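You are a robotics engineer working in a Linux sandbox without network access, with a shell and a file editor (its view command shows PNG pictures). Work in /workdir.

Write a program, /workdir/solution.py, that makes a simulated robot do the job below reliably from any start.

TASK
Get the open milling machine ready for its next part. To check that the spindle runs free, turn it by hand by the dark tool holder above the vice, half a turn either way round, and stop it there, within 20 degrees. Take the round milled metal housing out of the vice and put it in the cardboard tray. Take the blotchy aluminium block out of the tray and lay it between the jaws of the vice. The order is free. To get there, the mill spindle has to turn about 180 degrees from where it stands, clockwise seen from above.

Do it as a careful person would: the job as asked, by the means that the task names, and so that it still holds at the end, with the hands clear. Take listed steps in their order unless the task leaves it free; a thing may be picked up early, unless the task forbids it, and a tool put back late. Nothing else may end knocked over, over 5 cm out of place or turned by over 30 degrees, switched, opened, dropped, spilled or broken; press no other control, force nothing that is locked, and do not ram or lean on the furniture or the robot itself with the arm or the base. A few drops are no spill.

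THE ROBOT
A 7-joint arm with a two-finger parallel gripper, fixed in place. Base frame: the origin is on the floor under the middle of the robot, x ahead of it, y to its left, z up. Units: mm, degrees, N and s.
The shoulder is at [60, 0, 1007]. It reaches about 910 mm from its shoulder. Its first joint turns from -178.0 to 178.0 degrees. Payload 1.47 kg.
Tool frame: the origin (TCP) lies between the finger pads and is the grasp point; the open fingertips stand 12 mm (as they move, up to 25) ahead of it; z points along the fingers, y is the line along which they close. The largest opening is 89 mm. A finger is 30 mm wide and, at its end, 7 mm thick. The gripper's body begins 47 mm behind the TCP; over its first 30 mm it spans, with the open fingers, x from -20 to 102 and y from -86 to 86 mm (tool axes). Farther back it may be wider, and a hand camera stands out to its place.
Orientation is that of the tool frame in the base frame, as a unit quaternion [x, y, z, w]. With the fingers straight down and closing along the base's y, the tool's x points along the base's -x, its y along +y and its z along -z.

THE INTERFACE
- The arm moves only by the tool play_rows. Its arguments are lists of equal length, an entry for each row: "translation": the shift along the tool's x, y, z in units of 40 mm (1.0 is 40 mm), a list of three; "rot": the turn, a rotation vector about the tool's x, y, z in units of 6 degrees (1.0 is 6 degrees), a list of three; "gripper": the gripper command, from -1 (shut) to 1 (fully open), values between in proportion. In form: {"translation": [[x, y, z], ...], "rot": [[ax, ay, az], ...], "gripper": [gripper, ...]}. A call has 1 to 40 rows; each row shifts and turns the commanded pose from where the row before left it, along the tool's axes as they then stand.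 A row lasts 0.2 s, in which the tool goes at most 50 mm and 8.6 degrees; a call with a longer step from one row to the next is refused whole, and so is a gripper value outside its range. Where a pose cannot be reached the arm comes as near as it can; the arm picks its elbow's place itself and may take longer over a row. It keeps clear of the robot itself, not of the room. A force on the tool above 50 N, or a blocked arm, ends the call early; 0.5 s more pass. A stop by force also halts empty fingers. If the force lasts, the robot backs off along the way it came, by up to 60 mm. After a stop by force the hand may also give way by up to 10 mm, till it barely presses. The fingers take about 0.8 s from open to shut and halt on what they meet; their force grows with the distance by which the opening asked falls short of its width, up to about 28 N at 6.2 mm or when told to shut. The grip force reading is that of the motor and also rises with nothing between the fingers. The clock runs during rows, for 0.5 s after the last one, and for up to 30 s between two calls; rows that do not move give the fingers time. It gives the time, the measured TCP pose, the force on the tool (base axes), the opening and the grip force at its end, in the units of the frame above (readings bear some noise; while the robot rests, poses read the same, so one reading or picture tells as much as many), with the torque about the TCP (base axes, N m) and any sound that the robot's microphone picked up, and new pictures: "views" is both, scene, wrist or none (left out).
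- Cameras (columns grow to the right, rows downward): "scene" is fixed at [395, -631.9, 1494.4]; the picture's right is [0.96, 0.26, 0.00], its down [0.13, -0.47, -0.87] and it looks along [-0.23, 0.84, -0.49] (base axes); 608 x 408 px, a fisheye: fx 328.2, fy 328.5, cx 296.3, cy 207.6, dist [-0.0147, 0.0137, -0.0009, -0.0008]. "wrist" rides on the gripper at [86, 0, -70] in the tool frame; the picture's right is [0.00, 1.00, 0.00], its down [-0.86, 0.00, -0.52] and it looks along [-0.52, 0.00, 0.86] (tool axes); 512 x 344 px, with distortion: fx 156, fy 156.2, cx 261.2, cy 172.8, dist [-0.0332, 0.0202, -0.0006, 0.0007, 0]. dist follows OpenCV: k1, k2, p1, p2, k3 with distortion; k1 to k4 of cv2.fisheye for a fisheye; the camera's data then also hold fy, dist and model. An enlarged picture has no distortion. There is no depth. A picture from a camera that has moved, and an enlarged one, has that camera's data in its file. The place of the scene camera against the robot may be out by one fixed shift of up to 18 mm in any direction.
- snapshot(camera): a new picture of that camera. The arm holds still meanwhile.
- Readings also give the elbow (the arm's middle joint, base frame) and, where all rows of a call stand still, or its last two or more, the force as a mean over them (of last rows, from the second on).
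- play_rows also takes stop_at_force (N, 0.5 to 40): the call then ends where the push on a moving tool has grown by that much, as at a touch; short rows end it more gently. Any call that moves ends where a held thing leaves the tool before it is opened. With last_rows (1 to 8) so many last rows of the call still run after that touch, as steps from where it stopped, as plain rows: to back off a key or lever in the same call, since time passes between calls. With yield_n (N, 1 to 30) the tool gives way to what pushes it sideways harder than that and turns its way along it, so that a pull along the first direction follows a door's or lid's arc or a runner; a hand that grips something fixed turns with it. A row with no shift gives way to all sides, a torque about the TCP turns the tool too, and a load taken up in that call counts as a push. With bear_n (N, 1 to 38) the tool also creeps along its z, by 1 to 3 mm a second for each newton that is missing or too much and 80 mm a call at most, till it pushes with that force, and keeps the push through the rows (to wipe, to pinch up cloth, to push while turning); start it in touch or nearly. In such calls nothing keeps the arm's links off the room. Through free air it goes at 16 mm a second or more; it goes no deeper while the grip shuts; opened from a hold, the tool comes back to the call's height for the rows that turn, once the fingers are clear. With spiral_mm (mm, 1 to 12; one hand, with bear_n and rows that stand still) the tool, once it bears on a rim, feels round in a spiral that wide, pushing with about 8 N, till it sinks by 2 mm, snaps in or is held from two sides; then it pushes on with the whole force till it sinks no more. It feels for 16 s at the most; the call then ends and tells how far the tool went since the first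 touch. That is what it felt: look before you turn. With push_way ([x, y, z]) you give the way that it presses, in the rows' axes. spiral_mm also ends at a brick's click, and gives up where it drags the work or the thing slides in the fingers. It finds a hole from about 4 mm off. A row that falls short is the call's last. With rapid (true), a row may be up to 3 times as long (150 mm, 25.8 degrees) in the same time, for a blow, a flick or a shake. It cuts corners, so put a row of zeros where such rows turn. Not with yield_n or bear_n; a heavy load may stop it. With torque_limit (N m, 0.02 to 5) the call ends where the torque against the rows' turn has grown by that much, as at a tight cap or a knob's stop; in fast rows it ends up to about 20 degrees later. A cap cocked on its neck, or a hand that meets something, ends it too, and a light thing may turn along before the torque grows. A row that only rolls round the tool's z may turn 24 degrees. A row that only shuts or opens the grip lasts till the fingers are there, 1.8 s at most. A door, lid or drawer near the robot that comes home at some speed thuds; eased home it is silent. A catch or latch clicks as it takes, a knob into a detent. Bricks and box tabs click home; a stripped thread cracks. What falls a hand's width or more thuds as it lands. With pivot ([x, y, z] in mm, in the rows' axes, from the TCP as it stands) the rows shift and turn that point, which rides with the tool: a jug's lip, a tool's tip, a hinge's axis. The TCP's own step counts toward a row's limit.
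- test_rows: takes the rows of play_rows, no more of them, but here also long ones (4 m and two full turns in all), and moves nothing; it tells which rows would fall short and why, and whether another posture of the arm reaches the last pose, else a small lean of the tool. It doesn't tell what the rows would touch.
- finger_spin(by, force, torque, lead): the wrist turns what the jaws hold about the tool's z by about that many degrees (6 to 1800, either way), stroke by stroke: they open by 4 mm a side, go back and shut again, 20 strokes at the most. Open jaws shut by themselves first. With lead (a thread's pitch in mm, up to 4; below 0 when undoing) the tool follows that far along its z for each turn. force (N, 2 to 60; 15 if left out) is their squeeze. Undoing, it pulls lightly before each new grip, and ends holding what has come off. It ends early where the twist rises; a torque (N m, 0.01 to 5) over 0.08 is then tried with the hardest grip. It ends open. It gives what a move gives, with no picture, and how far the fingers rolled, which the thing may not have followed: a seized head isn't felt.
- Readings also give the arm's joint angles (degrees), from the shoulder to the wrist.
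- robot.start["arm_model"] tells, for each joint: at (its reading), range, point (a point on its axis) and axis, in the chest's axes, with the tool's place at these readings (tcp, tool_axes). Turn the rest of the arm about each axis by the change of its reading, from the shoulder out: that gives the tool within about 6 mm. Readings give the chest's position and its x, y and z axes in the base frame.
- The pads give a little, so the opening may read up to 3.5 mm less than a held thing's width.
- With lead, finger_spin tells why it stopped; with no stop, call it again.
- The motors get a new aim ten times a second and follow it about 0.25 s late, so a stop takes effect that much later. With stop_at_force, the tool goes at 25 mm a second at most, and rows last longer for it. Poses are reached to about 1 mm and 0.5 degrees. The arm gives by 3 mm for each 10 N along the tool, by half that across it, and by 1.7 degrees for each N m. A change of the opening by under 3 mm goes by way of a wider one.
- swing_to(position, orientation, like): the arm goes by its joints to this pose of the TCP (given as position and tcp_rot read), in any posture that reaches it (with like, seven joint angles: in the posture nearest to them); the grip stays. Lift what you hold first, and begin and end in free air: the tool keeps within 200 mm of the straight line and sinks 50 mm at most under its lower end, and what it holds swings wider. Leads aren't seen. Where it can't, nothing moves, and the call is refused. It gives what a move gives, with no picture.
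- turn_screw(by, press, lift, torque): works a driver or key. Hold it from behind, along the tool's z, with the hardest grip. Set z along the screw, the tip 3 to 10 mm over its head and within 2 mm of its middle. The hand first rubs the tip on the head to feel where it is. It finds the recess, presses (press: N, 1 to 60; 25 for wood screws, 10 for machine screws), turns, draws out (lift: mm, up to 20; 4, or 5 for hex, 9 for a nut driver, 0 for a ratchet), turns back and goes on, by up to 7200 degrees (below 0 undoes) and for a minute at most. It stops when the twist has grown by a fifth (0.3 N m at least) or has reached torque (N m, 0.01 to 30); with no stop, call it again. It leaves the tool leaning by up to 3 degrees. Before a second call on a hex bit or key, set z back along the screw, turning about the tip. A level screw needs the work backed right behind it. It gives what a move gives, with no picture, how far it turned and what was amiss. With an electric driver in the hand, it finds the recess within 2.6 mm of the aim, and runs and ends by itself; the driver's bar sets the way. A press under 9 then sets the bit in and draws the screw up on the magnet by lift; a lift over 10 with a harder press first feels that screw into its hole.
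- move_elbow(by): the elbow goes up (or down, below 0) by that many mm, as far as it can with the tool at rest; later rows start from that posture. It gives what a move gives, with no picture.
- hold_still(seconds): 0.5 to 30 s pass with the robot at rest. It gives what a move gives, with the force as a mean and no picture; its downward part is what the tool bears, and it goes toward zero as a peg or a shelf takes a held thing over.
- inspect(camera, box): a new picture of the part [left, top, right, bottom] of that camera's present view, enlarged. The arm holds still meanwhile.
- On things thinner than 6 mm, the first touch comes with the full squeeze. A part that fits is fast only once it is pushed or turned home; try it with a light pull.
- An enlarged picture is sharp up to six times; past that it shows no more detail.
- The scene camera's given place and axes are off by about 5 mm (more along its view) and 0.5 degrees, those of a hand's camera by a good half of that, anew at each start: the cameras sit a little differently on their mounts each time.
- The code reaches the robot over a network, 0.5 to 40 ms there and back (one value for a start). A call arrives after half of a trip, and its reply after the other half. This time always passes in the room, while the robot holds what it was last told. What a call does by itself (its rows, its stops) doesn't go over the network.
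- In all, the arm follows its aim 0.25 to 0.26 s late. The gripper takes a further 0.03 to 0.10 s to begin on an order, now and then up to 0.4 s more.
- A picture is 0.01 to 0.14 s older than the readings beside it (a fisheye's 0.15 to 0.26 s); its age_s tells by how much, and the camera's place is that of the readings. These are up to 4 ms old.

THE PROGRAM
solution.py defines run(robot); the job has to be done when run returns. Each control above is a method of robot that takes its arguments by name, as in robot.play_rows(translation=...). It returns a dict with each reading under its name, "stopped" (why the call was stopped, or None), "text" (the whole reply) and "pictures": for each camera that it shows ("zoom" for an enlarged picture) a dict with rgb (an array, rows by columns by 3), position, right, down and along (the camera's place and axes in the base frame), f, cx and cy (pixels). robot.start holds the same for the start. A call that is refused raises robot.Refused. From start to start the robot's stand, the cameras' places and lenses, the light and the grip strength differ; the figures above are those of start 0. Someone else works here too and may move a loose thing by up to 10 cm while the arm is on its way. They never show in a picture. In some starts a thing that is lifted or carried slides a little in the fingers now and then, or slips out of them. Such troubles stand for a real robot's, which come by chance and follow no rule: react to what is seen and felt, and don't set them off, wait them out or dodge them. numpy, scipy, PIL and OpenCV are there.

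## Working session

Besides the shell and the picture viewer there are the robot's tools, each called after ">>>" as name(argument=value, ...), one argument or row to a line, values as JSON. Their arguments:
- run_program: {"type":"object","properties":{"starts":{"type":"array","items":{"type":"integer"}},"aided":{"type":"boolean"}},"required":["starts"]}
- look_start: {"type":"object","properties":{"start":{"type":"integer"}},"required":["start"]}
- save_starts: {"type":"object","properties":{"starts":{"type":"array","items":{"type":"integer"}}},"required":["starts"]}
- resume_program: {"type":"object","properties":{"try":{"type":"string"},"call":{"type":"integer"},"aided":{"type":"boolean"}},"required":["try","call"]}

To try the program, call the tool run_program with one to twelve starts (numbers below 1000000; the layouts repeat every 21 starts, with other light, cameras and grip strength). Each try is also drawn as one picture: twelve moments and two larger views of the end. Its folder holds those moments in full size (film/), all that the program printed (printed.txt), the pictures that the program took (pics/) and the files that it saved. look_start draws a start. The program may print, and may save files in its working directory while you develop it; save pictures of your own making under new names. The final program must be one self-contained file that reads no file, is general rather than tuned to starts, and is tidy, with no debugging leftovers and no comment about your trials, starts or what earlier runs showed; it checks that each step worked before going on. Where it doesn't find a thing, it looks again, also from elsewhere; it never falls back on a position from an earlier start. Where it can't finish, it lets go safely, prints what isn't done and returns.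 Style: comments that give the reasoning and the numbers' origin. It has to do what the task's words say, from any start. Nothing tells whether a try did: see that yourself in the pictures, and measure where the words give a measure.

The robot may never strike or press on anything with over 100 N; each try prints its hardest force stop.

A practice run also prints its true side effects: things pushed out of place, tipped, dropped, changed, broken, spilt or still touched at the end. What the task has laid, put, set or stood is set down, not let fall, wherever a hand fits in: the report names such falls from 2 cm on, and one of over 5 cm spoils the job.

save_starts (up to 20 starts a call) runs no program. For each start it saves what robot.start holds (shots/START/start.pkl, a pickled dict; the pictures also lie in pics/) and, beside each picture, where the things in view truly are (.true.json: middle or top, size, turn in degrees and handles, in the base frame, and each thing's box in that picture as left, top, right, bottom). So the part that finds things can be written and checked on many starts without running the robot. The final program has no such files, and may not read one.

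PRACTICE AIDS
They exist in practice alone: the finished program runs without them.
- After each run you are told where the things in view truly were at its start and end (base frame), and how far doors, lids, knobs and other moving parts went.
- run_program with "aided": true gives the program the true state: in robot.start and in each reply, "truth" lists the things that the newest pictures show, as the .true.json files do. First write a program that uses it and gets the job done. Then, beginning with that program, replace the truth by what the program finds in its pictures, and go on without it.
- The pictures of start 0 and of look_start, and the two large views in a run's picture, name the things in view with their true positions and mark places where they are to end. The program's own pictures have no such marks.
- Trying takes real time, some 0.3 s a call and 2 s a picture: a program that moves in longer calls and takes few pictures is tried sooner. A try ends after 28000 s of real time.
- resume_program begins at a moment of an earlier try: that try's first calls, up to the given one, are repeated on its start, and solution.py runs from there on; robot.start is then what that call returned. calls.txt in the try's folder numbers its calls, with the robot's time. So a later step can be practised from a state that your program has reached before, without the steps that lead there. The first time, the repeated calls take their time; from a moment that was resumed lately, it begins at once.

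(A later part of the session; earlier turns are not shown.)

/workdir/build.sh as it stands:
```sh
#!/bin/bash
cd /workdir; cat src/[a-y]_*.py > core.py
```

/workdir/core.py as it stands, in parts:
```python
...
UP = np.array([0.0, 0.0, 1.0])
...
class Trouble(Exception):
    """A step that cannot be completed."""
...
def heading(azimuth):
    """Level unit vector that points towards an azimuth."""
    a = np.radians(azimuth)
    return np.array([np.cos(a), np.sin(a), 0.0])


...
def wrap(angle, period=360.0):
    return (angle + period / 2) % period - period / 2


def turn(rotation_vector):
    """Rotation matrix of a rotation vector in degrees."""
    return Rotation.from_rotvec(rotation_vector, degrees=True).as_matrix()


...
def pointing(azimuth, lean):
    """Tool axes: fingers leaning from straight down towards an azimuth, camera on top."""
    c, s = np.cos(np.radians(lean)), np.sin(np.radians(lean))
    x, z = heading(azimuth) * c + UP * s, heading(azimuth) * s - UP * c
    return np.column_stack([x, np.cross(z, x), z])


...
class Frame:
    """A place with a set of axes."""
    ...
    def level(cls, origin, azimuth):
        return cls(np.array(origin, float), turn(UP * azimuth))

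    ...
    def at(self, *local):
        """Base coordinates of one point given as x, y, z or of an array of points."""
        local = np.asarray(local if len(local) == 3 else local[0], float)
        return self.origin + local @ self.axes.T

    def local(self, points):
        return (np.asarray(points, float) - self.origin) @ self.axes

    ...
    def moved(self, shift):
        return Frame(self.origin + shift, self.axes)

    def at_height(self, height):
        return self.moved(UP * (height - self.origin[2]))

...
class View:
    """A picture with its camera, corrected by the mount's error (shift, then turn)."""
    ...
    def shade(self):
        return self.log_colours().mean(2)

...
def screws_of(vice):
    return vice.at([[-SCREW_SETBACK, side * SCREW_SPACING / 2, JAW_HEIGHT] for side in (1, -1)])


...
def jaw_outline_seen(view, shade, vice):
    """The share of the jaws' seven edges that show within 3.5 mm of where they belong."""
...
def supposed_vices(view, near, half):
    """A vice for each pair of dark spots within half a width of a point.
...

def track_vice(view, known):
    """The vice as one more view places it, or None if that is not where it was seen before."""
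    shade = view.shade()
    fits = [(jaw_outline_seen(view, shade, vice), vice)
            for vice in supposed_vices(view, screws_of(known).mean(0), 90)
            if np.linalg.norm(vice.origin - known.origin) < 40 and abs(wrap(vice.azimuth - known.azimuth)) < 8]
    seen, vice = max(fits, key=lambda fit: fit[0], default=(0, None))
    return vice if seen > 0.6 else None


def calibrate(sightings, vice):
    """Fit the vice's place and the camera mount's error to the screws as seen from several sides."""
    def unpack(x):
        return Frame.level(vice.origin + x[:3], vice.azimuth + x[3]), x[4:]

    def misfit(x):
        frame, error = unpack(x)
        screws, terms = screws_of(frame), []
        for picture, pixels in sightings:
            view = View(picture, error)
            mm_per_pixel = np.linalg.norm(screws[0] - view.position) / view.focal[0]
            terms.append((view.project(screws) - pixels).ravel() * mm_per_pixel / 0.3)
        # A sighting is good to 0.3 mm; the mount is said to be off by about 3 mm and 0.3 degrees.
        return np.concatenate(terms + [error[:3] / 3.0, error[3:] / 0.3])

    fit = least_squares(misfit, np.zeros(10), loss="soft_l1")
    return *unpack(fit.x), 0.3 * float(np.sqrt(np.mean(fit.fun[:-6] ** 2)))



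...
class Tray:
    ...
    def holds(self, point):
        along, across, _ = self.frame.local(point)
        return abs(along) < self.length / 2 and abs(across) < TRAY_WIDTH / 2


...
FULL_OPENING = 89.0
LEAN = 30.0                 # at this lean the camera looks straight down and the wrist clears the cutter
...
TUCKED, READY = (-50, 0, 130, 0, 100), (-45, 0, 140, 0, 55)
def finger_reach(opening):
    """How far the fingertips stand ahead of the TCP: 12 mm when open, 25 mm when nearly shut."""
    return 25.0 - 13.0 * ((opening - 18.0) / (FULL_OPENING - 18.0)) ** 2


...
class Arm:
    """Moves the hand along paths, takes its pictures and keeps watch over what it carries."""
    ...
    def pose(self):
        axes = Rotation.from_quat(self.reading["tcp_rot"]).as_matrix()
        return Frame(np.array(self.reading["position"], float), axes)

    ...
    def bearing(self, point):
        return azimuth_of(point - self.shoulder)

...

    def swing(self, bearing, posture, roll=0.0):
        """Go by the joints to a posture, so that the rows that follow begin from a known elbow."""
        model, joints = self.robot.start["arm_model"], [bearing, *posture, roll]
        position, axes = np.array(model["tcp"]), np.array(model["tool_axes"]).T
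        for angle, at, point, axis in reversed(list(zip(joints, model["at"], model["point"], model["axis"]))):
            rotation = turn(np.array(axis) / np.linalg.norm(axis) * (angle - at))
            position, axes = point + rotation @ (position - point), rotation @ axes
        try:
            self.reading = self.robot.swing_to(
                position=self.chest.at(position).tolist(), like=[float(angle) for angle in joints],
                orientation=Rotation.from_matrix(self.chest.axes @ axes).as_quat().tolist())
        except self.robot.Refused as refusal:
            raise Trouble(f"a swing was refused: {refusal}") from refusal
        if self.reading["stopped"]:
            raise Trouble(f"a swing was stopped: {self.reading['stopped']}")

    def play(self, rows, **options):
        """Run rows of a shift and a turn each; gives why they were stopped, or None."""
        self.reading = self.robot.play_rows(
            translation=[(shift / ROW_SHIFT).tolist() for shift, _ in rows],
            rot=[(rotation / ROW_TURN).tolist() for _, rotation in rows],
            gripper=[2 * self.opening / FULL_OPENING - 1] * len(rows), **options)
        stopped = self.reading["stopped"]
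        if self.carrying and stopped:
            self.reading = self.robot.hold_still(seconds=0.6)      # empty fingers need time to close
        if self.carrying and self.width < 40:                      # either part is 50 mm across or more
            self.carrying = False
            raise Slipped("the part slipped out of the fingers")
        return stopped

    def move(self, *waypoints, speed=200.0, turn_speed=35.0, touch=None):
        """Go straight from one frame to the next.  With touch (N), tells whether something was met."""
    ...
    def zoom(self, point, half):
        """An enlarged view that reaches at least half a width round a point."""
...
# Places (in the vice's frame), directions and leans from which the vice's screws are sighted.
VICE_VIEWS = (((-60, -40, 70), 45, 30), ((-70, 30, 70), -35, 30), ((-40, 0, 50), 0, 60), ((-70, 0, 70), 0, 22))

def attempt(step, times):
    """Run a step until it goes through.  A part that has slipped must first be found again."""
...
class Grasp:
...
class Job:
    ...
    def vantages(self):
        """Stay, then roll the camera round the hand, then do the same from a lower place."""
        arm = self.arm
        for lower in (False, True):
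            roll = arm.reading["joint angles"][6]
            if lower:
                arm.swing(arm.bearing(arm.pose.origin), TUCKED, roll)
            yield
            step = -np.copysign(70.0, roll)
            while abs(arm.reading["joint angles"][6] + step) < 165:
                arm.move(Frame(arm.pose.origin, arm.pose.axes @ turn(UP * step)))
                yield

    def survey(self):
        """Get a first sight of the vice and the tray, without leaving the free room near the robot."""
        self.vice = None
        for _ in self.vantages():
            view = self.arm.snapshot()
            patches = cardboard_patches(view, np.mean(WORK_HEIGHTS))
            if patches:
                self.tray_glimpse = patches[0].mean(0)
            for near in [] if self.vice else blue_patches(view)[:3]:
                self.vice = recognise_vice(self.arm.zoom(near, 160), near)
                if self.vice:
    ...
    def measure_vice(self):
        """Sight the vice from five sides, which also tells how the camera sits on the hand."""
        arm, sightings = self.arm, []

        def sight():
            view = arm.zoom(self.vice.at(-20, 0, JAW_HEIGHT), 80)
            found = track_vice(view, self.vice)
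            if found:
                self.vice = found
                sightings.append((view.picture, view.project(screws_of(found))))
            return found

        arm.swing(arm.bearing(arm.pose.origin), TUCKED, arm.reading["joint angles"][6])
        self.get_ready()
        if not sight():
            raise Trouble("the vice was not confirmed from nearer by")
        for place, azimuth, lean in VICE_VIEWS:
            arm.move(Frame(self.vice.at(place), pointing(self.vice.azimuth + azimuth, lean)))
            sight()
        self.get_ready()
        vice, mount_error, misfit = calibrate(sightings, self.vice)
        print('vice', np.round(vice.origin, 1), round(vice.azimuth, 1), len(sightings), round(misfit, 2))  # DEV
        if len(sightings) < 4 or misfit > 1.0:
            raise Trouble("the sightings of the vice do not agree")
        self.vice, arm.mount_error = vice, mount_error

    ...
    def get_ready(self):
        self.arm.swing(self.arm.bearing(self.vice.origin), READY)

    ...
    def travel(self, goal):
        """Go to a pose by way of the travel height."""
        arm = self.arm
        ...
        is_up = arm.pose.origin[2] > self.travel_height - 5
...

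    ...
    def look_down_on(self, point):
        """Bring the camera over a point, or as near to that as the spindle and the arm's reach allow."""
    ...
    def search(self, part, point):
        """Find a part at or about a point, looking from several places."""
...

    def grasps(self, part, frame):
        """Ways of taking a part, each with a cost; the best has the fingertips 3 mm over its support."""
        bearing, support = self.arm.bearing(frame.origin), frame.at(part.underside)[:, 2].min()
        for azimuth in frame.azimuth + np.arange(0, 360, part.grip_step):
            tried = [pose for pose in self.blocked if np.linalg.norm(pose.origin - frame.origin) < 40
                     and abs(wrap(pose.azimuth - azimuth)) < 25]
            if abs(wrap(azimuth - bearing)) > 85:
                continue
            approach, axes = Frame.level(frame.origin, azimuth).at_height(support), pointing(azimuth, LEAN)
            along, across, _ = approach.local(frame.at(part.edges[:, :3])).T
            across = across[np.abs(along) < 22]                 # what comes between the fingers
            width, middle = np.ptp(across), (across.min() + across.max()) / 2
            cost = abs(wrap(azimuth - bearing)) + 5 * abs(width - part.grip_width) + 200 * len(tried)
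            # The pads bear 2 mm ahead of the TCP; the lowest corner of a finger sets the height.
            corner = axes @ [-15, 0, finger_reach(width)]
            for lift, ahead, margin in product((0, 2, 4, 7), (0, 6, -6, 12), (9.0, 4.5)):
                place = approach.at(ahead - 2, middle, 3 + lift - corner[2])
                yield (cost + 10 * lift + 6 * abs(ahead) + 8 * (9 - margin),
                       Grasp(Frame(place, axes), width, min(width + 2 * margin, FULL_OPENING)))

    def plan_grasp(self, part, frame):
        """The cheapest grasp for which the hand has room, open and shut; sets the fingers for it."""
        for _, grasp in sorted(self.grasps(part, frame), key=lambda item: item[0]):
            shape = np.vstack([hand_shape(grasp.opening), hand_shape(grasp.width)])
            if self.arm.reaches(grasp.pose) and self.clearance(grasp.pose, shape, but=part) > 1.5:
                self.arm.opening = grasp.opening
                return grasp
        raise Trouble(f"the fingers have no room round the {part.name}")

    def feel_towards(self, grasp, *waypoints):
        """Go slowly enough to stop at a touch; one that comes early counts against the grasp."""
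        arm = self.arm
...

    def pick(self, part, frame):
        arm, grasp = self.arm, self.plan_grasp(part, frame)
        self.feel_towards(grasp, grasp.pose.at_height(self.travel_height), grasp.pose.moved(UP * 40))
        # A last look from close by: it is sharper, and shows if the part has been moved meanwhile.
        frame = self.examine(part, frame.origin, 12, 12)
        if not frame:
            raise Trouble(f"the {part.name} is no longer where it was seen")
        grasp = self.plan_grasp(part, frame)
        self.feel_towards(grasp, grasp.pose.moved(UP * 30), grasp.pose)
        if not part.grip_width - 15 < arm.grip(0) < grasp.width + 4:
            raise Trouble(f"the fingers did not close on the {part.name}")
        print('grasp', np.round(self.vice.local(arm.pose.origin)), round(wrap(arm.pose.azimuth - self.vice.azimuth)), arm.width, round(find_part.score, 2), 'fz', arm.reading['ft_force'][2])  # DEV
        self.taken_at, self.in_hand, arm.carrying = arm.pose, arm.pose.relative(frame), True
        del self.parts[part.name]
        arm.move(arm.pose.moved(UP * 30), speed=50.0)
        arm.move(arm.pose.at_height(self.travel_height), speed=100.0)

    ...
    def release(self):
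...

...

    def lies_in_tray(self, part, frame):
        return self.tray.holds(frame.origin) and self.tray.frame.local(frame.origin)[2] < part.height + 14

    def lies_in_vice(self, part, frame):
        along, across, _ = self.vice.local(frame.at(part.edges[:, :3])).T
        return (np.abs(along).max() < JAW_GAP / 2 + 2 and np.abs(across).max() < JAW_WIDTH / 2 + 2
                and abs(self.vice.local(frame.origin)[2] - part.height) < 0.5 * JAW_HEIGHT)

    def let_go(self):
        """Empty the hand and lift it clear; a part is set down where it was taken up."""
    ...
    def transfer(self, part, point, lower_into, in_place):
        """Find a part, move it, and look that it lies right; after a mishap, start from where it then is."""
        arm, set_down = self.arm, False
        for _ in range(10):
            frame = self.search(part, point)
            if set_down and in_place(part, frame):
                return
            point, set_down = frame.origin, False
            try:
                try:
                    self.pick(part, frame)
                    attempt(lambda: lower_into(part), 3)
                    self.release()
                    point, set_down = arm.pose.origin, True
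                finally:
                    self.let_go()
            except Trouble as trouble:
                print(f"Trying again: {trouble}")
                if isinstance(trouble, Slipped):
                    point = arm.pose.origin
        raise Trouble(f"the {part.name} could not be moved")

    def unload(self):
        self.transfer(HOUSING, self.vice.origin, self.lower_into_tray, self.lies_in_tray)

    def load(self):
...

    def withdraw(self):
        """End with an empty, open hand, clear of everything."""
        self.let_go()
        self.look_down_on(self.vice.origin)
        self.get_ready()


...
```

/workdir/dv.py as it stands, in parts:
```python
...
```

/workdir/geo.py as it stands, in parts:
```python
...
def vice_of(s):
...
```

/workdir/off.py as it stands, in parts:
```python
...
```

>>> run_program(
  starts=[22,19,7,82],
)

```text
start 22: the program ran to its end; ended at 26 s after 22 calls; force stops 1, the hardest at 50 N; side effects: mill head is still touched; picture: runs/016_start22/film.png
truly, at the start (base frame, mm): mill spindle middle [502.0, 290.0, 1273.0], turned to 0.0 degrees (shut 0.0, open 360.0); milled metal housing middle [497.0, 285.0, 944.0], turned -135.0 degrees; cardboard tray middle [289.0, -561.0, 886.0], turned -136.0 degrees; tarnished aluminium block middle [268.0, -540.0, 873.0], turned -135.0 degrees; machine vice top [502.0, 290.0, 930.0], turned -135.0 degrees; screen console middle [362.0, -237.0, 902.0], turned -135.0 degrees; console run button middle [346.0, -361.0, 940.0], slid to -0.0 (shut 0.0, open 2.0); braided console lead middle [213.0, -222.0, 845.0]
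truly, at the end (base frame, mm): mill spindle middle [502.0, 290.0, 1272.0], turned to -23.4 degrees (shut 0.0, open 360.0); milled metal housing middle [497.0, 285.0, 944.0], turned -135.0 degrees; cardboard tray middle [289.0, -561.0, 886.0], turned -136.0 degrees; tarnished aluminium block middle [268.0, -540.0, 873.0], turned -135.0 degrees; machine vice top [502.0, 290.0, 930.0], turned -135.0 degrees; vice jaw middle [541.0, 329.0, 935.0], slid to 0.0 (shut 0.0, open 19.0); spindle head middle [595.0, 383.0, 1506.0], slid to 0.2 (shut 0.0, open 250.0)
truly, parts that move: mill spindle turns from 0 (shut) to 360 (open) degrees: 0 at the start, -32.2 to 0 on the way, -23.4 at the end; console run button slides from 0 (shut) to 2 (open) mm: -0 at the start, -0 to -0 on the way, -0 at the end; vice jaw slides from 0 (shut) to 19 (open) mm: 0 at the start, 0 to 0 on the way, 0 at the end; vice valve turns from 0 (shut) to 90 (open) degrees: 0 at the start, 0 to 0 on the way, 0 at the end; spindle head slides from 0 (shut) to 250 (open) mm: 0 at the start, 0 to 0.2 on the way, 0.2 at the end
Trying again: a swing was stopped: the force on the tool passed its limit at 50 N (the readings are from after the stop); the commanded pose is now the measured one
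Trying again: a move fell short
Gave up finding the vice: a move fell short
Not done: turning the spindle; putting the housing in the tray; laying the block in the vice
25.6

start 19: the program ran to its end; ended at 175 s after 118 calls; force stops 0; side effects: none; picture: runs/016_start19/film.png
truly, at the start (base frame, mm): milled metal housing middle [250.0, 603.0, 944.0], turned -90.0 degrees; cardboard tray middle [701.0, -143.0, 886.0], turned -91.0 degrees; tarnished aluminium block middle [671.0, -142.0, 873.0], turned -90.0 degrees; machine vice top [250.0, 610.0, 930.0], turned -90.0 degrees; braided console lead middle [408.0, 44.0, 845.0]; console run button middle [600.0, 40.0, 940.0], slid to -0.0 (shut 0.0, open 2.0); screen console middle [524.0, 139.0, 902.0], turned -90.0 degrees
truly, at the end (base frame, mm): milled metal housing middle [785.0, -145.0, 871.0], turned -161.0 degrees; cardboard tray middle [701.0, -143.0, 886.0], turned -91.0 degrees; tarnished aluminium block middle [249.0, 611.0, 940.0], turned 0.0 degrees; machine vice top [250.0, 610.0, 930.0], turned -90.0 degrees; vice valve middle [-150.0, 320.0, 1070.0], turned to 0.0 degrees (shut 0.0, open 90.0); vice jaw middle [250.0, 665.0, 935.0], slid to 0.0 (shut 0.0, open 19.0); coolant reservoir lid middle [-150.0, 287.0, 826.0], turned to -0.0 degrees (shut 0.0, open 92.0)
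truly, parts that move: console run button slides from 0 (shut) to 2 (open) mm: -0 at the start, -0 to -0 on the way, -0 at the end; mill spindle turns from 0 (shut) to 360 (open) degrees: 0 at the start, 0 to 181.3 on the way, 181.2 at the end; vice jaw slides from 0 (shut) to 19 (open) mm: 0 at the start, 0 to 0 on the way, 0 at the end; coolant reservoir lid turns from 0 (shut) to 92 (open) degrees: -0 at the start, -0 to -0 on the way, -0 at the end; spindle head slides from 0 (shut) to 250 (open) mm: 0 at the start, 0 to 1.2 on the way, 1.2 at the end; vice valve turns from 0 (shut) to 90 (open) degrees: 0 at the start, 0 to 0 on the way, 0 at the end
vice [250.3 610.1 929. ] 90.1 5 0.13
nut [ -0.  -0. 326.]
turned 180 185
found housing [ 1. -0. 22.] 179 0.89
grasp [-2. -1. 37.] -20 51.2 0.9 fz 0.4
tray [-755. -490.  -65.] 356
touch 1.2
tray [-754. -452.  -65.] 436
found housing [-754. -540.  -49.] 109 0.99
tray [-754. -451.  -64.] 436
found block [-754. -420.  -49.] 0 0.97
grasp [-753. -417.  -41.] -90 63.7 0.95 fz 5.1
hand [-2.  1. -2.] -3 0.87
touch -0.9
found block [ 1.  1. 19.] -90 0.95
The machine is ready.
175.0

start 7: the program ran to its end; ended at 227 s after 160 calls; force stops 0; side effects: none; picture: runs/016_start7/film.png
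truly, at the start (base frame, mm): mill spindle middle [502.0, 290.0, 1273.0], turned to 0.0 degrees (shut 0.0, open 360.0); milled metal housing middle [497.0, 285.0, 944.0], turned -135.0 degrees; cardboard tray middle [289.0, -561.0, 886.0], turned -136.0 degrees; tarnished aluminium block middle [268.0, -540.0, 873.0], turned -135.0 degrees; machine vice top [502.0, 290.0, 930.0], turned -135.0 degrees; screen console middle [362.0, -237.0, 902.0], turned -135.0 degrees; console run button middle [346.0, -361.0, 940.0], slid to -0.0 (shut 0.0, open 2.0); braided console lead middle [213.0, -222.0, 845.0]
truly, at the end (base frame, mm): mill spindle middle [502.0, 290.0, 1271.0], turned to 183.0 degrees (shut 0.0, open 360.0); milled metal housing middle [392.0, -684.0, 871.0], turned 143.0 degrees; cardboard tray middle [289.0, -561.0, 886.0], turned -136.0 degrees; tarnished aluminium block middle [268.0, -540.0, 873.0], turned -135.0 degrees; machine vice top [502.0, 290.0, 930.0], turned -135.0 degrees; vice jaw middle [541.0, 329.0, 935.0], slid to 0.0 (shut 0.0, open 19.0); cycle start button middle [18.0, 371.0, 1290.0], slid to -0.0 (shut 0.0, open 4.0)
truly, parts that move: mill spindle turns from 0 (shut) to 360 (open) degrees: 0 at the start, 0 to 183 on the way, 183 at the end; console run button slides from 0 (shut) to 2 (open) mm: -0 at the start, -0 to -0 on the way, -0 at the end; vice jaw slides from 0 (shut) to 19 (open) mm: 0 at the start, 0 to 0 on the way, 0 at the end; vice valve turns from 0 (shut) to 90 (open) degrees: 0 at the start, 0 to 0 on the way, 0 at the end; cycle start button slides from 0 (shut) to 4 (open) mm: -0 at the start, -0 to -0 on the way, -0 at the end; coolant reservoir lid turns from 0 (shut) to 92 (open) degrees: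 -0 at the start, -0 to -0 on the way, -0 at the end; spindle head slides from 0 (shut) to 250 (open) mm: 0 at the start, 0 to 1.2 on the way, 1.2 at the end
vice [501.7 290.3 930.3] 45.1 5 6.09
Trying again: the sightings of the vice do not agree
vice [503.2 290.7 930.6] 45.1 5 5.93
Trying again: the sightings of the vice do not agree
vice [502.  290.8 929.9] 45.3 5 0.43
nut [  4.  -1. 324.]
turned 180 176
found housing [ 1. -1. 22.] 180 0.9
grasp [ 1.  0. 33.] -10 50.8 0.92 fz -0.1
tray [-754. -495.  -67.] 340
Trying again: the part slipped out of the fingers
tray [-756. -446.  -61.] 432
found housing [-751. -534.  -49.] 99 0.99
Trying again: the housing is no longer where it was seen
tray [-754. -447.  -61.] 430
found housing [-768. -616.  -51.] 99 0.89
Trying again: the fingers have no room round the housing
tray [-756. -446.  -61.] 431
found housing [-768. -616.  -50.] 99 0.95
Trying again: the fingers have no room round the housing
tray [-756. -445.  -62.] 431
found housing [-768. -615.  -50.] 99 0.98
Trying again: the fingers have no room round the housing
tray [-755. -447.  -61.] 430
found housing [-768. -616.  -50.] 99 0.96
Trying again: the fingers have no room round the housing
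tray [-755. -446.  -63.] 431
found housing [-768. -616.  -50.] 99 0.95
Trying again: the fingers have no room round the housing
tray [-754. -447.  -61.] 429
found housing [-768. -615.  -50.] 99 0.94
Trying again: the fingers have no room round the housing
tray [-754. -445.  -63.] 431
found housing [-769. -616.  -49.] 99 0.96
Trying again: the fingers have no room round the housing
tray [-754. -446.  -61.] 429
found housing [-768. -616.  -50.] 99 0.98
Trying again: the fingers have no room round the housing
Gave up putting the housing in the tray: the housing could not be moved
Not done: putting the housing in the tray; laying the block in the vice
226.6

start 82: the program ran to its end; ended at 209 s after 156 calls; force stops 0; side effects: none; picture: runs/016_start82/film.png
truly, at the start (base frame, mm): mill spindle middle [250.0, 610.0, 1273.0], turned to 0.0 degrees (shut 0.0, open 360.0); milled metal housing middle [250.0, 603.0, 944.0], turned -90.0 degrees; cardboard tray middle [701.0, -143.0, 886.0], turned -91.0 degrees; tarnished aluminium block middle [671.0, -142.0, 873.0], turned -90.0 degrees; machine vice top [250.0, 610.0, 930.0], turned -90.0 degrees; console run button middle [600.0, 40.0, 940.0], slid to -0.0 (shut 0.0, open 2.0); screen console middle [524.0, 139.0, 902.0], turned -90.0 degrees; braided console lead middle [408.0, 44.0, 845.0]
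truly, at the end (base frame, mm): mill spindle middle [250.0, 610.0, 1272.0], turned to 179.6 degrees (shut 0.0, open 360.0); milled metal housing middle [853.0, -111.0, 871.0], turned -166.0 degrees; cardboard tray middle [701.0, -143.0, 886.0], turned -91.0 degrees; tarnished aluminium block middle [671.0, -142.0, 873.0], turned -90.0 degrees; machine vice top [250.0, 610.0, 930.0], turned -90.0 degrees; vice valve middle [-150.0, 320.0, 1070.0], turned to 0.0 degrees (shut 0.0, open 90.0); vice jaw middle [250.0, 665.0, 935.0], slid to 0.0 (shut 0.0, open 19.0); coolant reservoir lid middle [-150.0, 287.0, 826.0], turned to -0.0 degrees (shut 0.0, open 92.0)
truly, parts that move: mill spindle turns from 0 (shut) to 360 (open) degrees: 0 at the start, 0 to 179.6 on the way, 179.6 at the end; console run button slides from 0 (shut) to 2 (open) mm: -0 at the start, -0 to -0 on the way, -0 at the end; vice valve turns from 0 (shut) to 90 (open) degrees: 0 at the start, 0 to 0 on the way, 0 at the end; vice jaw slides from 0 (shut) to 19 (open) mm: 0 at the start, 0 to 0 on the way, 0 at the end; coolant reservoir lid turns from 0 (shut) to 92 (open) degrees: -0 at the start, -0 to -0 on the way, -0 at the end; spindle head slides from 0 (shut) to 250 (open) mm: 0 at the start, 0 to 0.9 on the way, 0.9 at the end
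vice [250.3 610.5 929.1] 90.0 5 0.2
nut [  1.  -0. 325.]
turned 180 177
found housing [ 1. -0. 21.] -180 0.9
grasp [-0. -0. 34.] -21 51.2 0.96 fz 0.2
tray [-754. -454.  -65.] 435
Trying again: the part slipped out of the fingers
tray [-752. -453.  -65.] 435
found housing [-757. -538.  -49.] 105 0.97
Trying again: the housing is no longer where it was seen
tray [-754. -453.  -66.] 435
found housing [-720. -611.  -50.] 104 0.89
Trying again: the fingers have no room round the housing
tray [-752. -453.  -65.] 435
found housing [-719. -612.  -55.] 105 0.9
Trying again: the fingers have no room round the housing
tray [-753. -453.  -66.] 437
found housing [-721. -605.  -46.] 106 0.73
Trying again: the fingers have no room round the housing
tray [-753. -453.  -65.] 436
found housing [-720. -612.  -60.] 102 0.79
Trying again: the fingers have no room round the housing
tray [-753. -453.  -65.] 437
found housing [-720. -612.  -58.] 104 0.79
Trying again: the fingers have no room round the housing
tray [-753. -453.  -66.] 437
found housing [-722. -610.  -55.] 103 0.72
Trying again: the fingers have no room round the housing
tray [-753. -453.  -65.] 436
found housing [-720. -611.  -51.] 104 0.88
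Trying again: the fingers have no room round the housing
tray [-752. -452.  -65.] 436
found housing [-720. -612.  -60.] 102 0.71
Trying again: the fingers have no room round the housing
Gave up putting the housing in the tray: the housing could not be moved
Not done: putting the housing in the tray; laying the block in the vice
208.6
```

```bash
cd /workdir && cat runs/016_start22/calls.txt | head -12 | tr '\n' ';'; echo; sed -n '100,122p' runs/016_start7/calls.txt | tr '\n' ';'; echo; sed -n '76,96p' runs/016_start82/calls.txt | tr '\n' ';'; python - <<'E'
import pickle,numpy as np,glob,os
seen={}
for d in sorted(glob.glob('shots/*'),key=lambda x:int(x[6:])):
    s=pickle.load(open(d+'/start.pkl','rb')); n=int(d[6:])
    if n<44: print(n,np.round(s['position']).astype(int).tolist(),np.round(s['joint angles']).astype(int).tolist(),np.round(s['elbow']).astype(int).tolist())
E
```

```text
1 0.0 s snapshot;2 0.3 s inspect;3 2.9 s swing_to;4 6.2 s swing_to;5 6.2 s inspect;6 8.8 s play_rows;7 8.8 s inspect;8 11.8 s play_rows;9 11.8 s inspect;10 13.8 s play_rows;11 13.8 s inspect;12 16.0 s play_rows;
100 132.8 s snapshot;101 135.4 s play_rows;102 139.6 s play_rows;103 140.7 s hold_still;104 142.2 s play_rows;105 143.2 s play_rows;106 144.3 s play_rows;107 146.2 s play_rows;108 148.2 s play_rows;109 148.2 s snapshot;110 150.0 s play_rows;111 150.1 s inspect;112 155.4 s play_rows;113 155.5 s inspect;114 157.2 s play_rows;115 158.7 s play_rows;116 160.9 s play_rows;117 161.0 s snapshot;118 163.1 s play_rows;119 163.1 s inspect;120 163.4 s inspect;121 164.5 s inspect;122 166.4 s play_rows;
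76 88.6 s play_rows;77 92.5 s play_rows;78 94.4 s swing_to;79 97.7 s play_rows;80 97.7 s inspect;81 100.5 s play_rows;82 100.5 s inspect;83 102.8 s play_rows;84 104.3 s play_rows;85 105.4 s play_rows;86 106.4 s play_rows;87 113.5 s play_rows;88 113.5 s snapshot;89 116.2 s play_rows;90 116.2 s snapshot;91 118.4 s play_rows;92 118.4 s snapshot;93 120.7 s play_rows;94 125.4 s play_rows;95 126.5 s hold_still;96 127.8 s play_rows;0 [326, 18, 1230] [87, -50, -33, 97, -29, 124, -132] [80, -194, 1230]
1 [310, 78, 1381] [8, 4, 12, 28, -1, 148, -162] [130, 20, 1295]
2 [327, -8, 1230] [59, -40, -28, 99, -20, 116, -153] [4, -145, 1259]
3 [319, -20, 1382] [29, 7, -50, 24, 11, 150, 169] [141, -1, 1292]
4 [311, -77, 1381] [-12, 4, -7, 28, 1, 148, 162] [128, -22, 1293]
5 [301, 108, 1381] [16, 7, 12, 22, -3, 151, -154] [141, 35, 1290]
6 [326, 18, 1229] [87, -50, -33, 97, -29, 124, -132] [79, -196, 1232]
7 [325, -30, 1230] [59, -42, -30, 99, -22, 117, -155] [-3, -151, 1256]
8 [327, -8, 1230] [59, -40, -28, 99, -20, 116, -153] [4, -145, 1260]
9 [326, 18, 1230] [87, -50, -33, 97, -29, 124, -132] [78, -198, 1229]
10 [319, 24, 1382] [-25, 7, 45, 25, -10, 150, -169] [139, 2, 1295]
11 [327, -8, 1230] [-80, -47, 32, 98, 27, 121, 138] [54, 188, 1241]
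12 [327, -8, 1230] [-80, -47, 32, 98, 27, 121, 138] [53, 188, 1238]
13 [313, 67, 1382] [18, 4, -4, 27, 0, 149, -166] [134, 20, 1294]
14 [298, -116, 1381] [-34, 8, 13, 21, -4, 151, 156] [142, -38, 1290]
15 [318, 41, 1382] [-9, 6, 26, 24, -5, 150, -168] [143, 13, 1293]
16 [327, -8, 1230] [-80, -47, 32, 98, 27, 121, 138] [54, 188, 1238]
17 [327, -8, 1230] [59, -40, -28, 99, -20, 116, -153] [2, -144, 1259]
18 [300, 112, 1381] [32, 6, -10, 24, 2, 150, -156] [135, 37, 1292]
19 [325, 34, 1229] [44, -34, -19, 100, -12, 112, -156] [-17, -99, 1277]
20 [327, -8, 1230] [-80, -47, 32, 98, 27, 121, 138] [52, 188, 1242]
21 [326, 18, 1230] [71, -42, -30, 99, -23, 118, -143] [28, -163, 1254]
22 [325, -30, 1230] [-81, -45, 32, 98, 26, 120, 136] [58, 180, 1243]
23 [327, -8, 1229] [-80, -47, 32, 98, 27, 121, 138] [57, 185, 1240]
24 [326, 18, 1230] [87, -50, -33, 97, -29, 124, -132] [79, -195, 1231]
25 [325, -30, 1230] [59, -42, -30, 99, -22, 117, -155] [-2, -149, 1256]
26 [327, -8, 1230] [59, -40, -28, 99, -20, 116, -153] [2, -144, 1260]
27 [313, 66, 1382] [12, 4, 3, 27, 0, 149, -165] [132, 17, 1300]
28 [316, -53, 1382] [5, 6, -24, 25, 4, 150, 165] [139, -13, 1294]
29 [318, 42, 1382] [-7, 6, 22, 24, -4, 150, -168] [142, 10, 1294]
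30 [326, 18, 1230] [87, -50, -33, 97, -29, 124, -132] [79, -197, 1232]
31 [325, -30, 1230] [-81, -45, 32, 98, 26, 120, 136] [59, 180, 1246]
32 [327, -8, 1230] [59, -40, -28, 99, -20, 116, -153] [2, -142, 1261]
33 [320, -12, 1382] [30, 7, -47, 25, 10, 150, 172] [139, 0, 1295]
34 [327, -8, 1230] [-80, -47, 32, 98, 27, 121, 138] [55, 188, 1240]
35 [299, -115, 1381] [-19, 8, -11, 21, 3, 151, 153] [142, -41, 1291]
36 [327, -8, 1230] [59, -40, -28, 99, -20, 116, -153] [4, -146, 1258]
37 [327, -8, 1230] [-80, -47, 32, 98, 27, 121, 138] [54, 187, 1239]
38 [307, -88, 1381] [-22, 4, 2, 28, 0, 148, 161] [127, -25, 1297]
39 [327, -8, 1230] [59, -40, -28, 99, -20, 116, -153] [2, -146, 1261]
40 [317, -44, 1382] [7, 6, -24, 25, 4, 150, 168] [140, -11, 1292]
41 [327, -8, 1230] [52, -38, -26, 100, -18, 115, -157] [-10, -126, 1264]
42 [311, -75, 1381] [0, 5, -22, 26, 3, 149, 161] [135, -21, 1295]
43 [314, -60, 1382] [-12, 5, -2, 26, 0, 149, 166] [133, -17, 1298]
```

View /workdir/runs/016_start22/film.png

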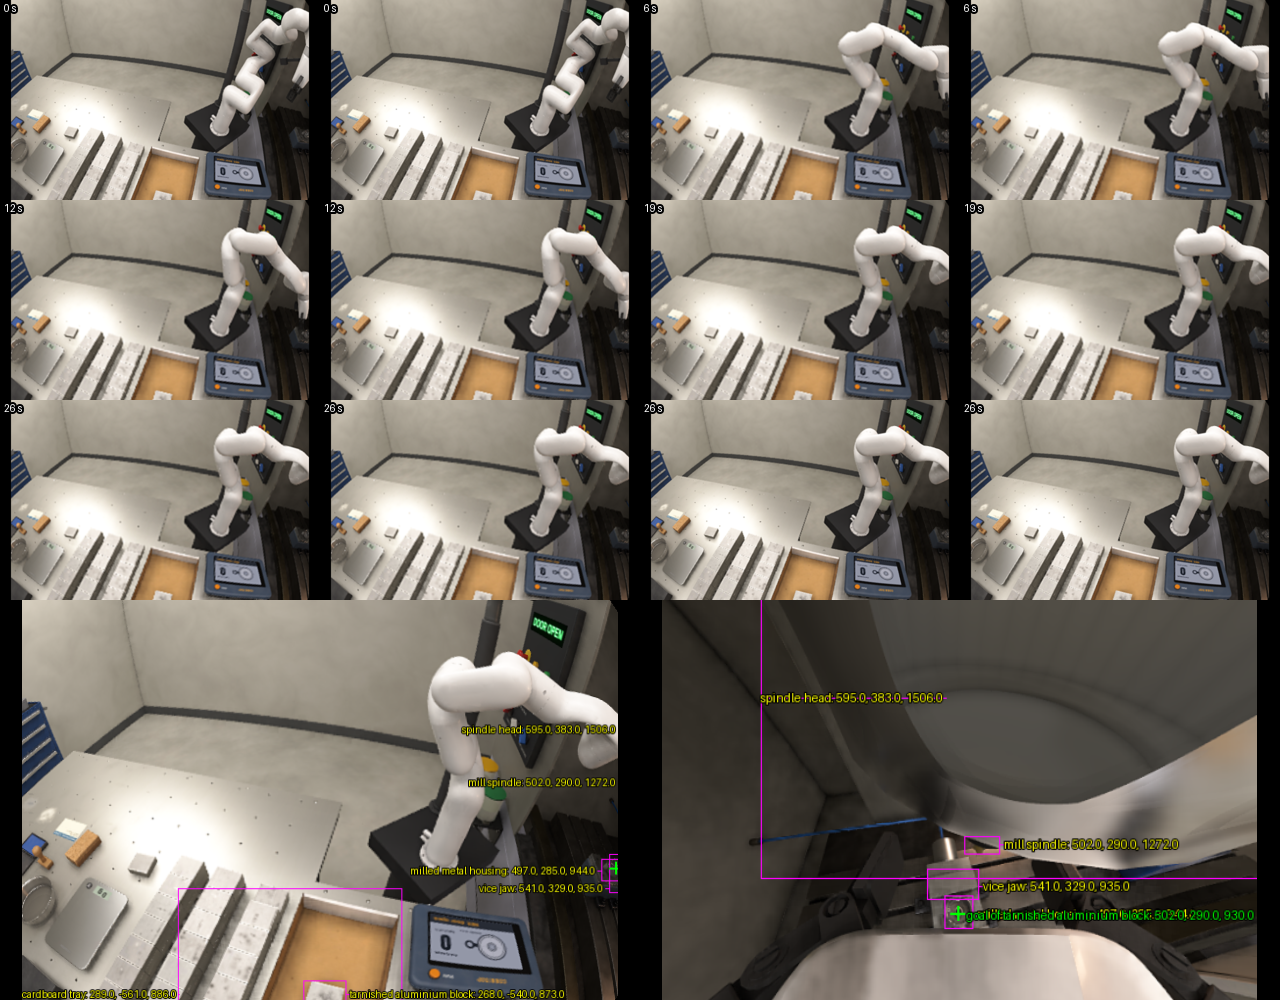

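```bash
cd /workdir && cat > dev1.py <<'E'

def run(robot):
    job = Job(robot); arm=job.arm
    job.survey()
    J=lambda t: print(t,np.round(arm.reading['joint angles']).astype(int).tolist())
    arm.swing(arm.bearing(arm.pose.origin), TUCKED, arm.reading["joint angles"][6]); J('tucked')
    job.get_ready(); J('ready')
    for place, azimuth, lean in VICE_VIEWS:
        arm.move(Frame(job.vice.at(place), pointing(job.vice.azimuth + azimuth, lean))); J((azimuth,lean))
E
cat core.py dev1.py > solution.py; cat > t24.py <<'E'
from off import *
import glob
o,M=geo.vice_of(7); T=Frame(o+[0,0,930],M)
for f in sorted(glob.glob('runs/016_start7/pics/*zoom.png'))[:19]:
    V=View(geo.load(f)); r=track_vice(V,T)
    sh=V.shade()
    print(f[-12:-9],*['%.2f%s%.0f'%(jaw_outline_seen(V,sh,v),np.round(T.local(v.origin)),v.azimuth-T.azimuth) for v in supposed_vices(V,screws_of(T).mean(0),90) if np.linalg.norm(v.origin-T.origin)<40 and abs(wrap(v.azimuth-T.azimuth))<8])
E
python t24.py
```

```text
002 1.00[ 1. -2.  4.]0
006 1.00[-3.  2.  1.]-0
008 0.86[-3. -1.  1.]-0 0.36[20. 24. 10.]-6 0.42[ 22. -11.  19.]8 0.40[ 18. -12. -21.]1 0.47[18. -2. 33.]0
011 0.39[ 19. -26.  15.]2 0.86[-1.  3.  1.]0 0.32[ 23. -12.   9.]3 0.38[21. 12. 24.]-7 0.36[-31. -21.  -1.]0 0.38[-25. -13.  23.]0 0.43[-26.  -2.  21.]0 0.50[-33. -10. -11.]0
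013 1.00[-3.  2. -0.]-0 0.37[21. 21.  6.]1 0.43[ 19. -18.   3.]-2
015 0.71[-2.  1.  1.]-0 0.69[-20.  -3.   6.]0 0.36[ 17. -16. -28.]-2
019
020 1.00[-2.  2.  1.]-0
023 0.86[-2.  2.  2.]-0
026 0.86[-3. -2.  1.]-0 0.31[20. 22. 13.]-7 0.35[ 22. -12.  19.]8
028 0.34[ 20. -26.  17.]1 0.86[-0.  4.  2.]0 0.36[ 24. -12.   9.]3 0.43[22. 10. 27.]-7 0.33[-27. -18.  13.]0 0.43[-28.  -6.   7.]0 0.45[20. 13. -5.]0 0.55[18.  5. 32.]0
031 1.00[-3.  1. -0.]0 0.32[21. 20.  6.]-0 0.34[ 19. -19.   1.]-2
033 0.71[-2.  1.  2.]-0 0.39[ 16.  14. -20.]0 0.33[ 16. -16. -31.]-2 0.35[21.  2. 33.]0 0.42[19. -3. 12.]0 0.46[20.  5. 19.]-0 0.55[17. -0. -7.]-0
036
037
038 1.00[-3.  2.  2.]-0
042 0.86[-2.  2.  2.]-0
045 0.86[-3. -1.  1.]-0 0.30[ 21. -11.  19.]8 0.42[20. 23. 14.]-6 0.55[ 18. -12. -26.]0 0.55[18. -2. 33.]0
047 0.38[ 19. -25.  17.]2 0.86[-2.  4.  0.]0 0.34[ 23. -12.   8.]3 0.55[-25. -21.  22.]-0 0.33[-33.  -7. -13.]-0 0.53[-25.   1.  21.]-0 0.55[17.  5. 32.]0 0.50[19. 13. -5.]-0
```

>>> run_program(
  starts=[22],
)

```text
start 22: the program ran to its end; ended at 16 s after 8 calls; force stops 0; side effects: none; picture: runs/017_start22/film.png
truly, at the start (base frame, mm): mill spindle middle [502.0, 290.0, 1273.0], turned to 0.0 degrees (shut 0.0, open 360.0); milled metal housing middle [497.0, 285.0, 944.0], turned -135.0 degrees; cardboard tray middle [289.0, -561.0, 886.0], turned -136.0 degrees; tarnished aluminium block middle [268.0, -540.0, 873.0], turned -135.0 degrees; machine vice top [502.0, 290.0, 930.0], turned -135.0 degrees; screen console middle [362.0, -237.0, 902.0], turned -135.0 degrees; console run button middle [346.0, -361.0, 940.0], slid to -0.0 (shut 0.0, open 2.0); braided console lead middle [213.0, -222.0, 845.0]
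truly, at the end (base frame, mm): mill spindle middle [502.0, 290.0, 1273.0], turned to 0.0 degrees (shut 0.0, open 360.0); milled metal housing middle [497.0, 285.0, 944.0], turned -135.0 degrees; cardboard tray middle [289.0, -561.0, 886.0], turned -136.0 degrees; tarnished aluminium block middle [268.0, -540.0, 873.0], turned -135.0 degrees; machine vice top [502.0, 290.0, 930.0], turned -135.0 degrees; vice jaw middle [541.0, 329.0, 935.0], slid to 0.0 (shut 0.0, open 19.0)
truly, parts that move: mill spindle turns from 0 (shut) to 360 (open) degrees: 0 at the start, 0 to 0 on the way, 0 at the end; console run button slides from 0 (shut) to 2 (open) mm: -0 at the start, -0 to -0 on the way, -0 at the end; vice jaw slides from 0 (shut) to 19 (open) mm: 0 at the start, 0 to 0 on the way, 0 at the end; vice valve turns from 0 (shut) to 90 (open) degrees: 0 at the start, 0 to 0 on the way, 0 at the end
tucked [-7, -50, 0, 130, 0, 100, 136]
ready [32, -45, 0, 140, 0, 55, 0]
(45, 30) [64, -6, -47, 123, 30, 56, -89]
(-35, 30) [25, -20, 14, 142, -18, 31, 42]
(0, 60) [48, -3, -34, 154, -47, -36, 23]
(0, 22) [49, 10, -26, 100, -164, -51, 151]
```

```bash
cd /workdir && python - <<'E'
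p='src/b_vice.py'; s=open(p).read()
old=s[s.index("def track_vice"):s.index("def calibrate")]
new='''def track_vice(view, known):
    """The vice as one more view places it, or None if that is not where it was seen before."""
    shade = view.shade()
    fits = [vice for vice in supposed_vices(view, screws_of(known).mean(0), 90)
            if np.linalg.norm(vice.origin - known.origin) < 40 and abs(wrap(vice.azimuth - known.azimuth)) < 8
            and jaw_outline_seen(view, shade, vice) > 0.6]      # from close by, some edges are out of view
    return min(fits, key=lambda vice: np.linalg.norm(vice.origin - known.origin), default=None)


'''
s=s.replace(old,new); open(p,'w').write(s)

p='src/e_arm.py'; s=open(p).read()
old=s[s.index("    def swing(self"):s.index("    def play(self")]
new='''    def pose_at(self, joints):
        model = self.robot.start["arm_model"]
        position, axes = np.array(model["tcp"]), np.array(model["tool_axes"]).T
        for i in reversed(range(len(joints))):
            axis, point = np.array(model["axis"][i]), np.array(model["point"][i])
            rotation = turn(axis / np.linalg.norm(axis) * (joints[i] - model["at"][i]))
            position, axes = point + rotation @ (position - point), rotation @ axes
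        return Frame(self.chest.at(position), self.chest.axes @ axes)

    def swing(self, bearing, posture, roll=0.0):
        """Go by the joints to a posture, so that the rows that follow begin from a known elbow."""
        joints = np.array([bearing, *posture, roll], float)
        way = [self.pose_at(between) for between in np.linspace(self.reading["joint angles"], joints, 12)]
        heights = [pose.origin[2] for pose in way]
        if max(heights) > max(heights[0], heights[-1]) + 30:
            # Undoing a flipped wrist would sweep the hand up into the spindle: keep to a straight line.
            print('SWING BY ROWS', np.round(self.reading["joint angles"]))  # DEV
            self.move(way[-1])
            return
        self.reading = self.robot.swing_to(position=way[-1].origin.tolist(), like=joints.tolist(),
                                           orientation=Rotation.from_matrix(way[-1].axes).as_quat().tolist())
        if self.reading["stopped"]:
            raise Trouble(f"a swing was stopped: {self.reading['stopped']}")

'''
s=s.replace(old,new); open(p,'w').write(s)

p='src/f_job.py'; s=open(p).read()
s=s.replace('''VICE_VIEWS = (((-60, -40, 70), 45, 30), ((-70, 30, 70), -35, 30), ((-40, 0, 50), 0, 60), ((-70, 0, 70), 0, 22))''',
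'''VICE_VIEWS = (((-60, -40, 70), 45, 30), ((-70, 30, 70), -35, 25), ((-70, 0, 70), 0, 22))''')
s=s.replace('''        for place, azimuth, lean in VICE_VIEWS:
''','''        # A slanting view tells the camera's offset along its own axis from the vice's height.  It
        # straightens the wrist, which flips unless the hand keeps to the arm's own plane.
        bearing = arm.bearing(arm.pose.origin)
        arm.move(Frame(self.vice.origin - 40 * heading(bearing) + 50 * UP, pointing(bearing, 60)))
        sight()
        self.get_ready()
        for place, azimuth, lean in VICE_VIEWS:
''')
s=s.replace("            sight()\n        self.get_ready()\n        vice, mount","            sight()\n            print(np.round(arm.reading['joint angles']).astype(int).tolist()[4:], end='')  # DEV\n        self.get_ready()\n        vice, mount")
old=s[s.index("    def grasps(self"):s.index("    def plan_grasp")]
new='''    def grasps(self, part, frame):
        """Ways of taking a part, each with a cost; the best has the fingertips 3 mm over its support."""
        bearing, support = self.arm.bearing(frame.origin), frame.at(part.underside)[:, 2].min()
        for azimuth in frame.azimuth + np.arange(0, 360, part.grip_step):
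            if abs(wrap(azimuth - bearing)) > 85:
                continue
            approach = Frame.level(frame.origin, azimuth).at_height(support)
            along, across, _ = approach.local(frame.at(part.edges[:, :3])).T
            across = across[np.abs(along) < 22]                 # what comes between the fingers
            width, middle = np.ptp(across), (across.min() + across.max()) / 2
            failures = sum(np.linalg.norm(pose.origin - frame.origin) < 40
                           and abs(wrap(pose.azimuth - azimuth)) < 25 for pose in self.blocked)
            cost = abs(wrap(azimuth - bearing)) + 5 * abs(width - part.grip_width) + 200 * failures
            # More lean reaches farther.  The pads bear 2 mm ahead of the TCP, and the lowest corner
            # of a finger sets the height.
            for more, lift, ahead, margin in product((0, 15), (0, 3, 7), (0, 6, -6, 12), (9.0, 4.5)):
                axes = pointing(azimuth, LEAN + more)
                corner = axes @ [-15, 0, finger_reach(width)]
                place = approach.at(ahead - 2, middle, 3 + lift - corner[2])
                yield (cost + 4 * more + 10 * lift + 6 * abs(ahead) + 8 * (9 - margin),
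                       Grasp(Frame(place, axes), width, min(width + 2 * margin, FULL_OPENING)))

'''
s=s.replace(old,new)
s=s.replace('''        self.feel_towards(grasp, grasp.pose.moved(UP * 30), grasp.pose)
''','''        self.feel_towards(grasp, grasp.pose.moved(UP * 30), grasp.pose.moved(UP * 2))
        # The deepest grip is the safest: feel for the support, then rise by 1.5 mm and by as much
        # as the fingertips come down in closing.
        arm.move(grasp.pose.moved(-UP * 14), speed=8.0, touch=3)
        closing = (finger_reach(grasp.width) - finger_reach(grasp.opening)) * grasp.pose.axes[2, 2]
        arm.move(arm.pose.moved(UP * (1.5 - closing)))
''')
old=s[s.index("    def lies_in_tray"):s.index("    def lies_in_vice")]
new='''    def lies_in_tray(self, part, frame):
        return (self.tray is not None and self.tray.holds(frame.origin)
                and self.tray.frame.local(frame.origin)[2] < part.height + 14)

'''
s=s.replace(old,new)
old=s[s.index("        arm, set_down = self.arm, False"):s.index("    def unload")]
new='''        arm = self.arm
        for _ in range(10):
            frame = self.search(part, point)
            if in_place(part, frame):
                return
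            try:
                try:
                    point = frame.origin
                    self.pick(part, frame)
                    attempt(lambda: lower_into(part), 3)
                    self.release()
                    point = arm.pose.origin
                finally:
                    self.let_go()
            except Trouble as trouble:
                print(f"Trying again: {trouble}")
                if isinstance(trouble, Slipped):
                    point = arm.pose.origin
        raise Trouble(f"the {part.name} could not be moved")

'''
s=s.replace(old,new)
s=s.replace('''        self.look_down_on(self.vice.origin)
        self.get_ready()
''','''        self.travel(self.arm.pose_at([self.arm.bearing(self.vice.origin), *READY, 0.0]))
''')
open(p,'w').write(s)
E
./build.sh && cp core.py solution.py && cat > t25.py <<'E'
from core import *
import pickle,glob
class R: pass
for n in range(0,79):
    try: s=pickle.load(open(f'shots/{n}/start.pkl','rb'))
    except: continue
    r=R(); r.start=s; a=Arm(r); j0=np.array(s['joint angles'])
    def rise(j0,j1):
        h=[a.pose_at(j).origin[2] for j in np.linspace(j0,j1,12)]; return round(max(h)-max(h[0],h[-1]))
    t=np.array([a.bearing(a.pose.origin),*TUCKED,j0[6]])
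    x=(rise(j0,t),rise(t,[35,*READY,0]),rise(t,[73,*READY,0]))
    if max(x)>5: print(n,x)
print(a.pose_at([0,*READY,0]).origin,a.pose_at([0,*TUCKED,0]).origin)
E
python t25.py
```

```text
[ 4.27109367e+02 -7.95036870e-04  1.12290947e+03] [ 2.69155399e+02 -3.28190508e-02  1.12452030e+03]
```

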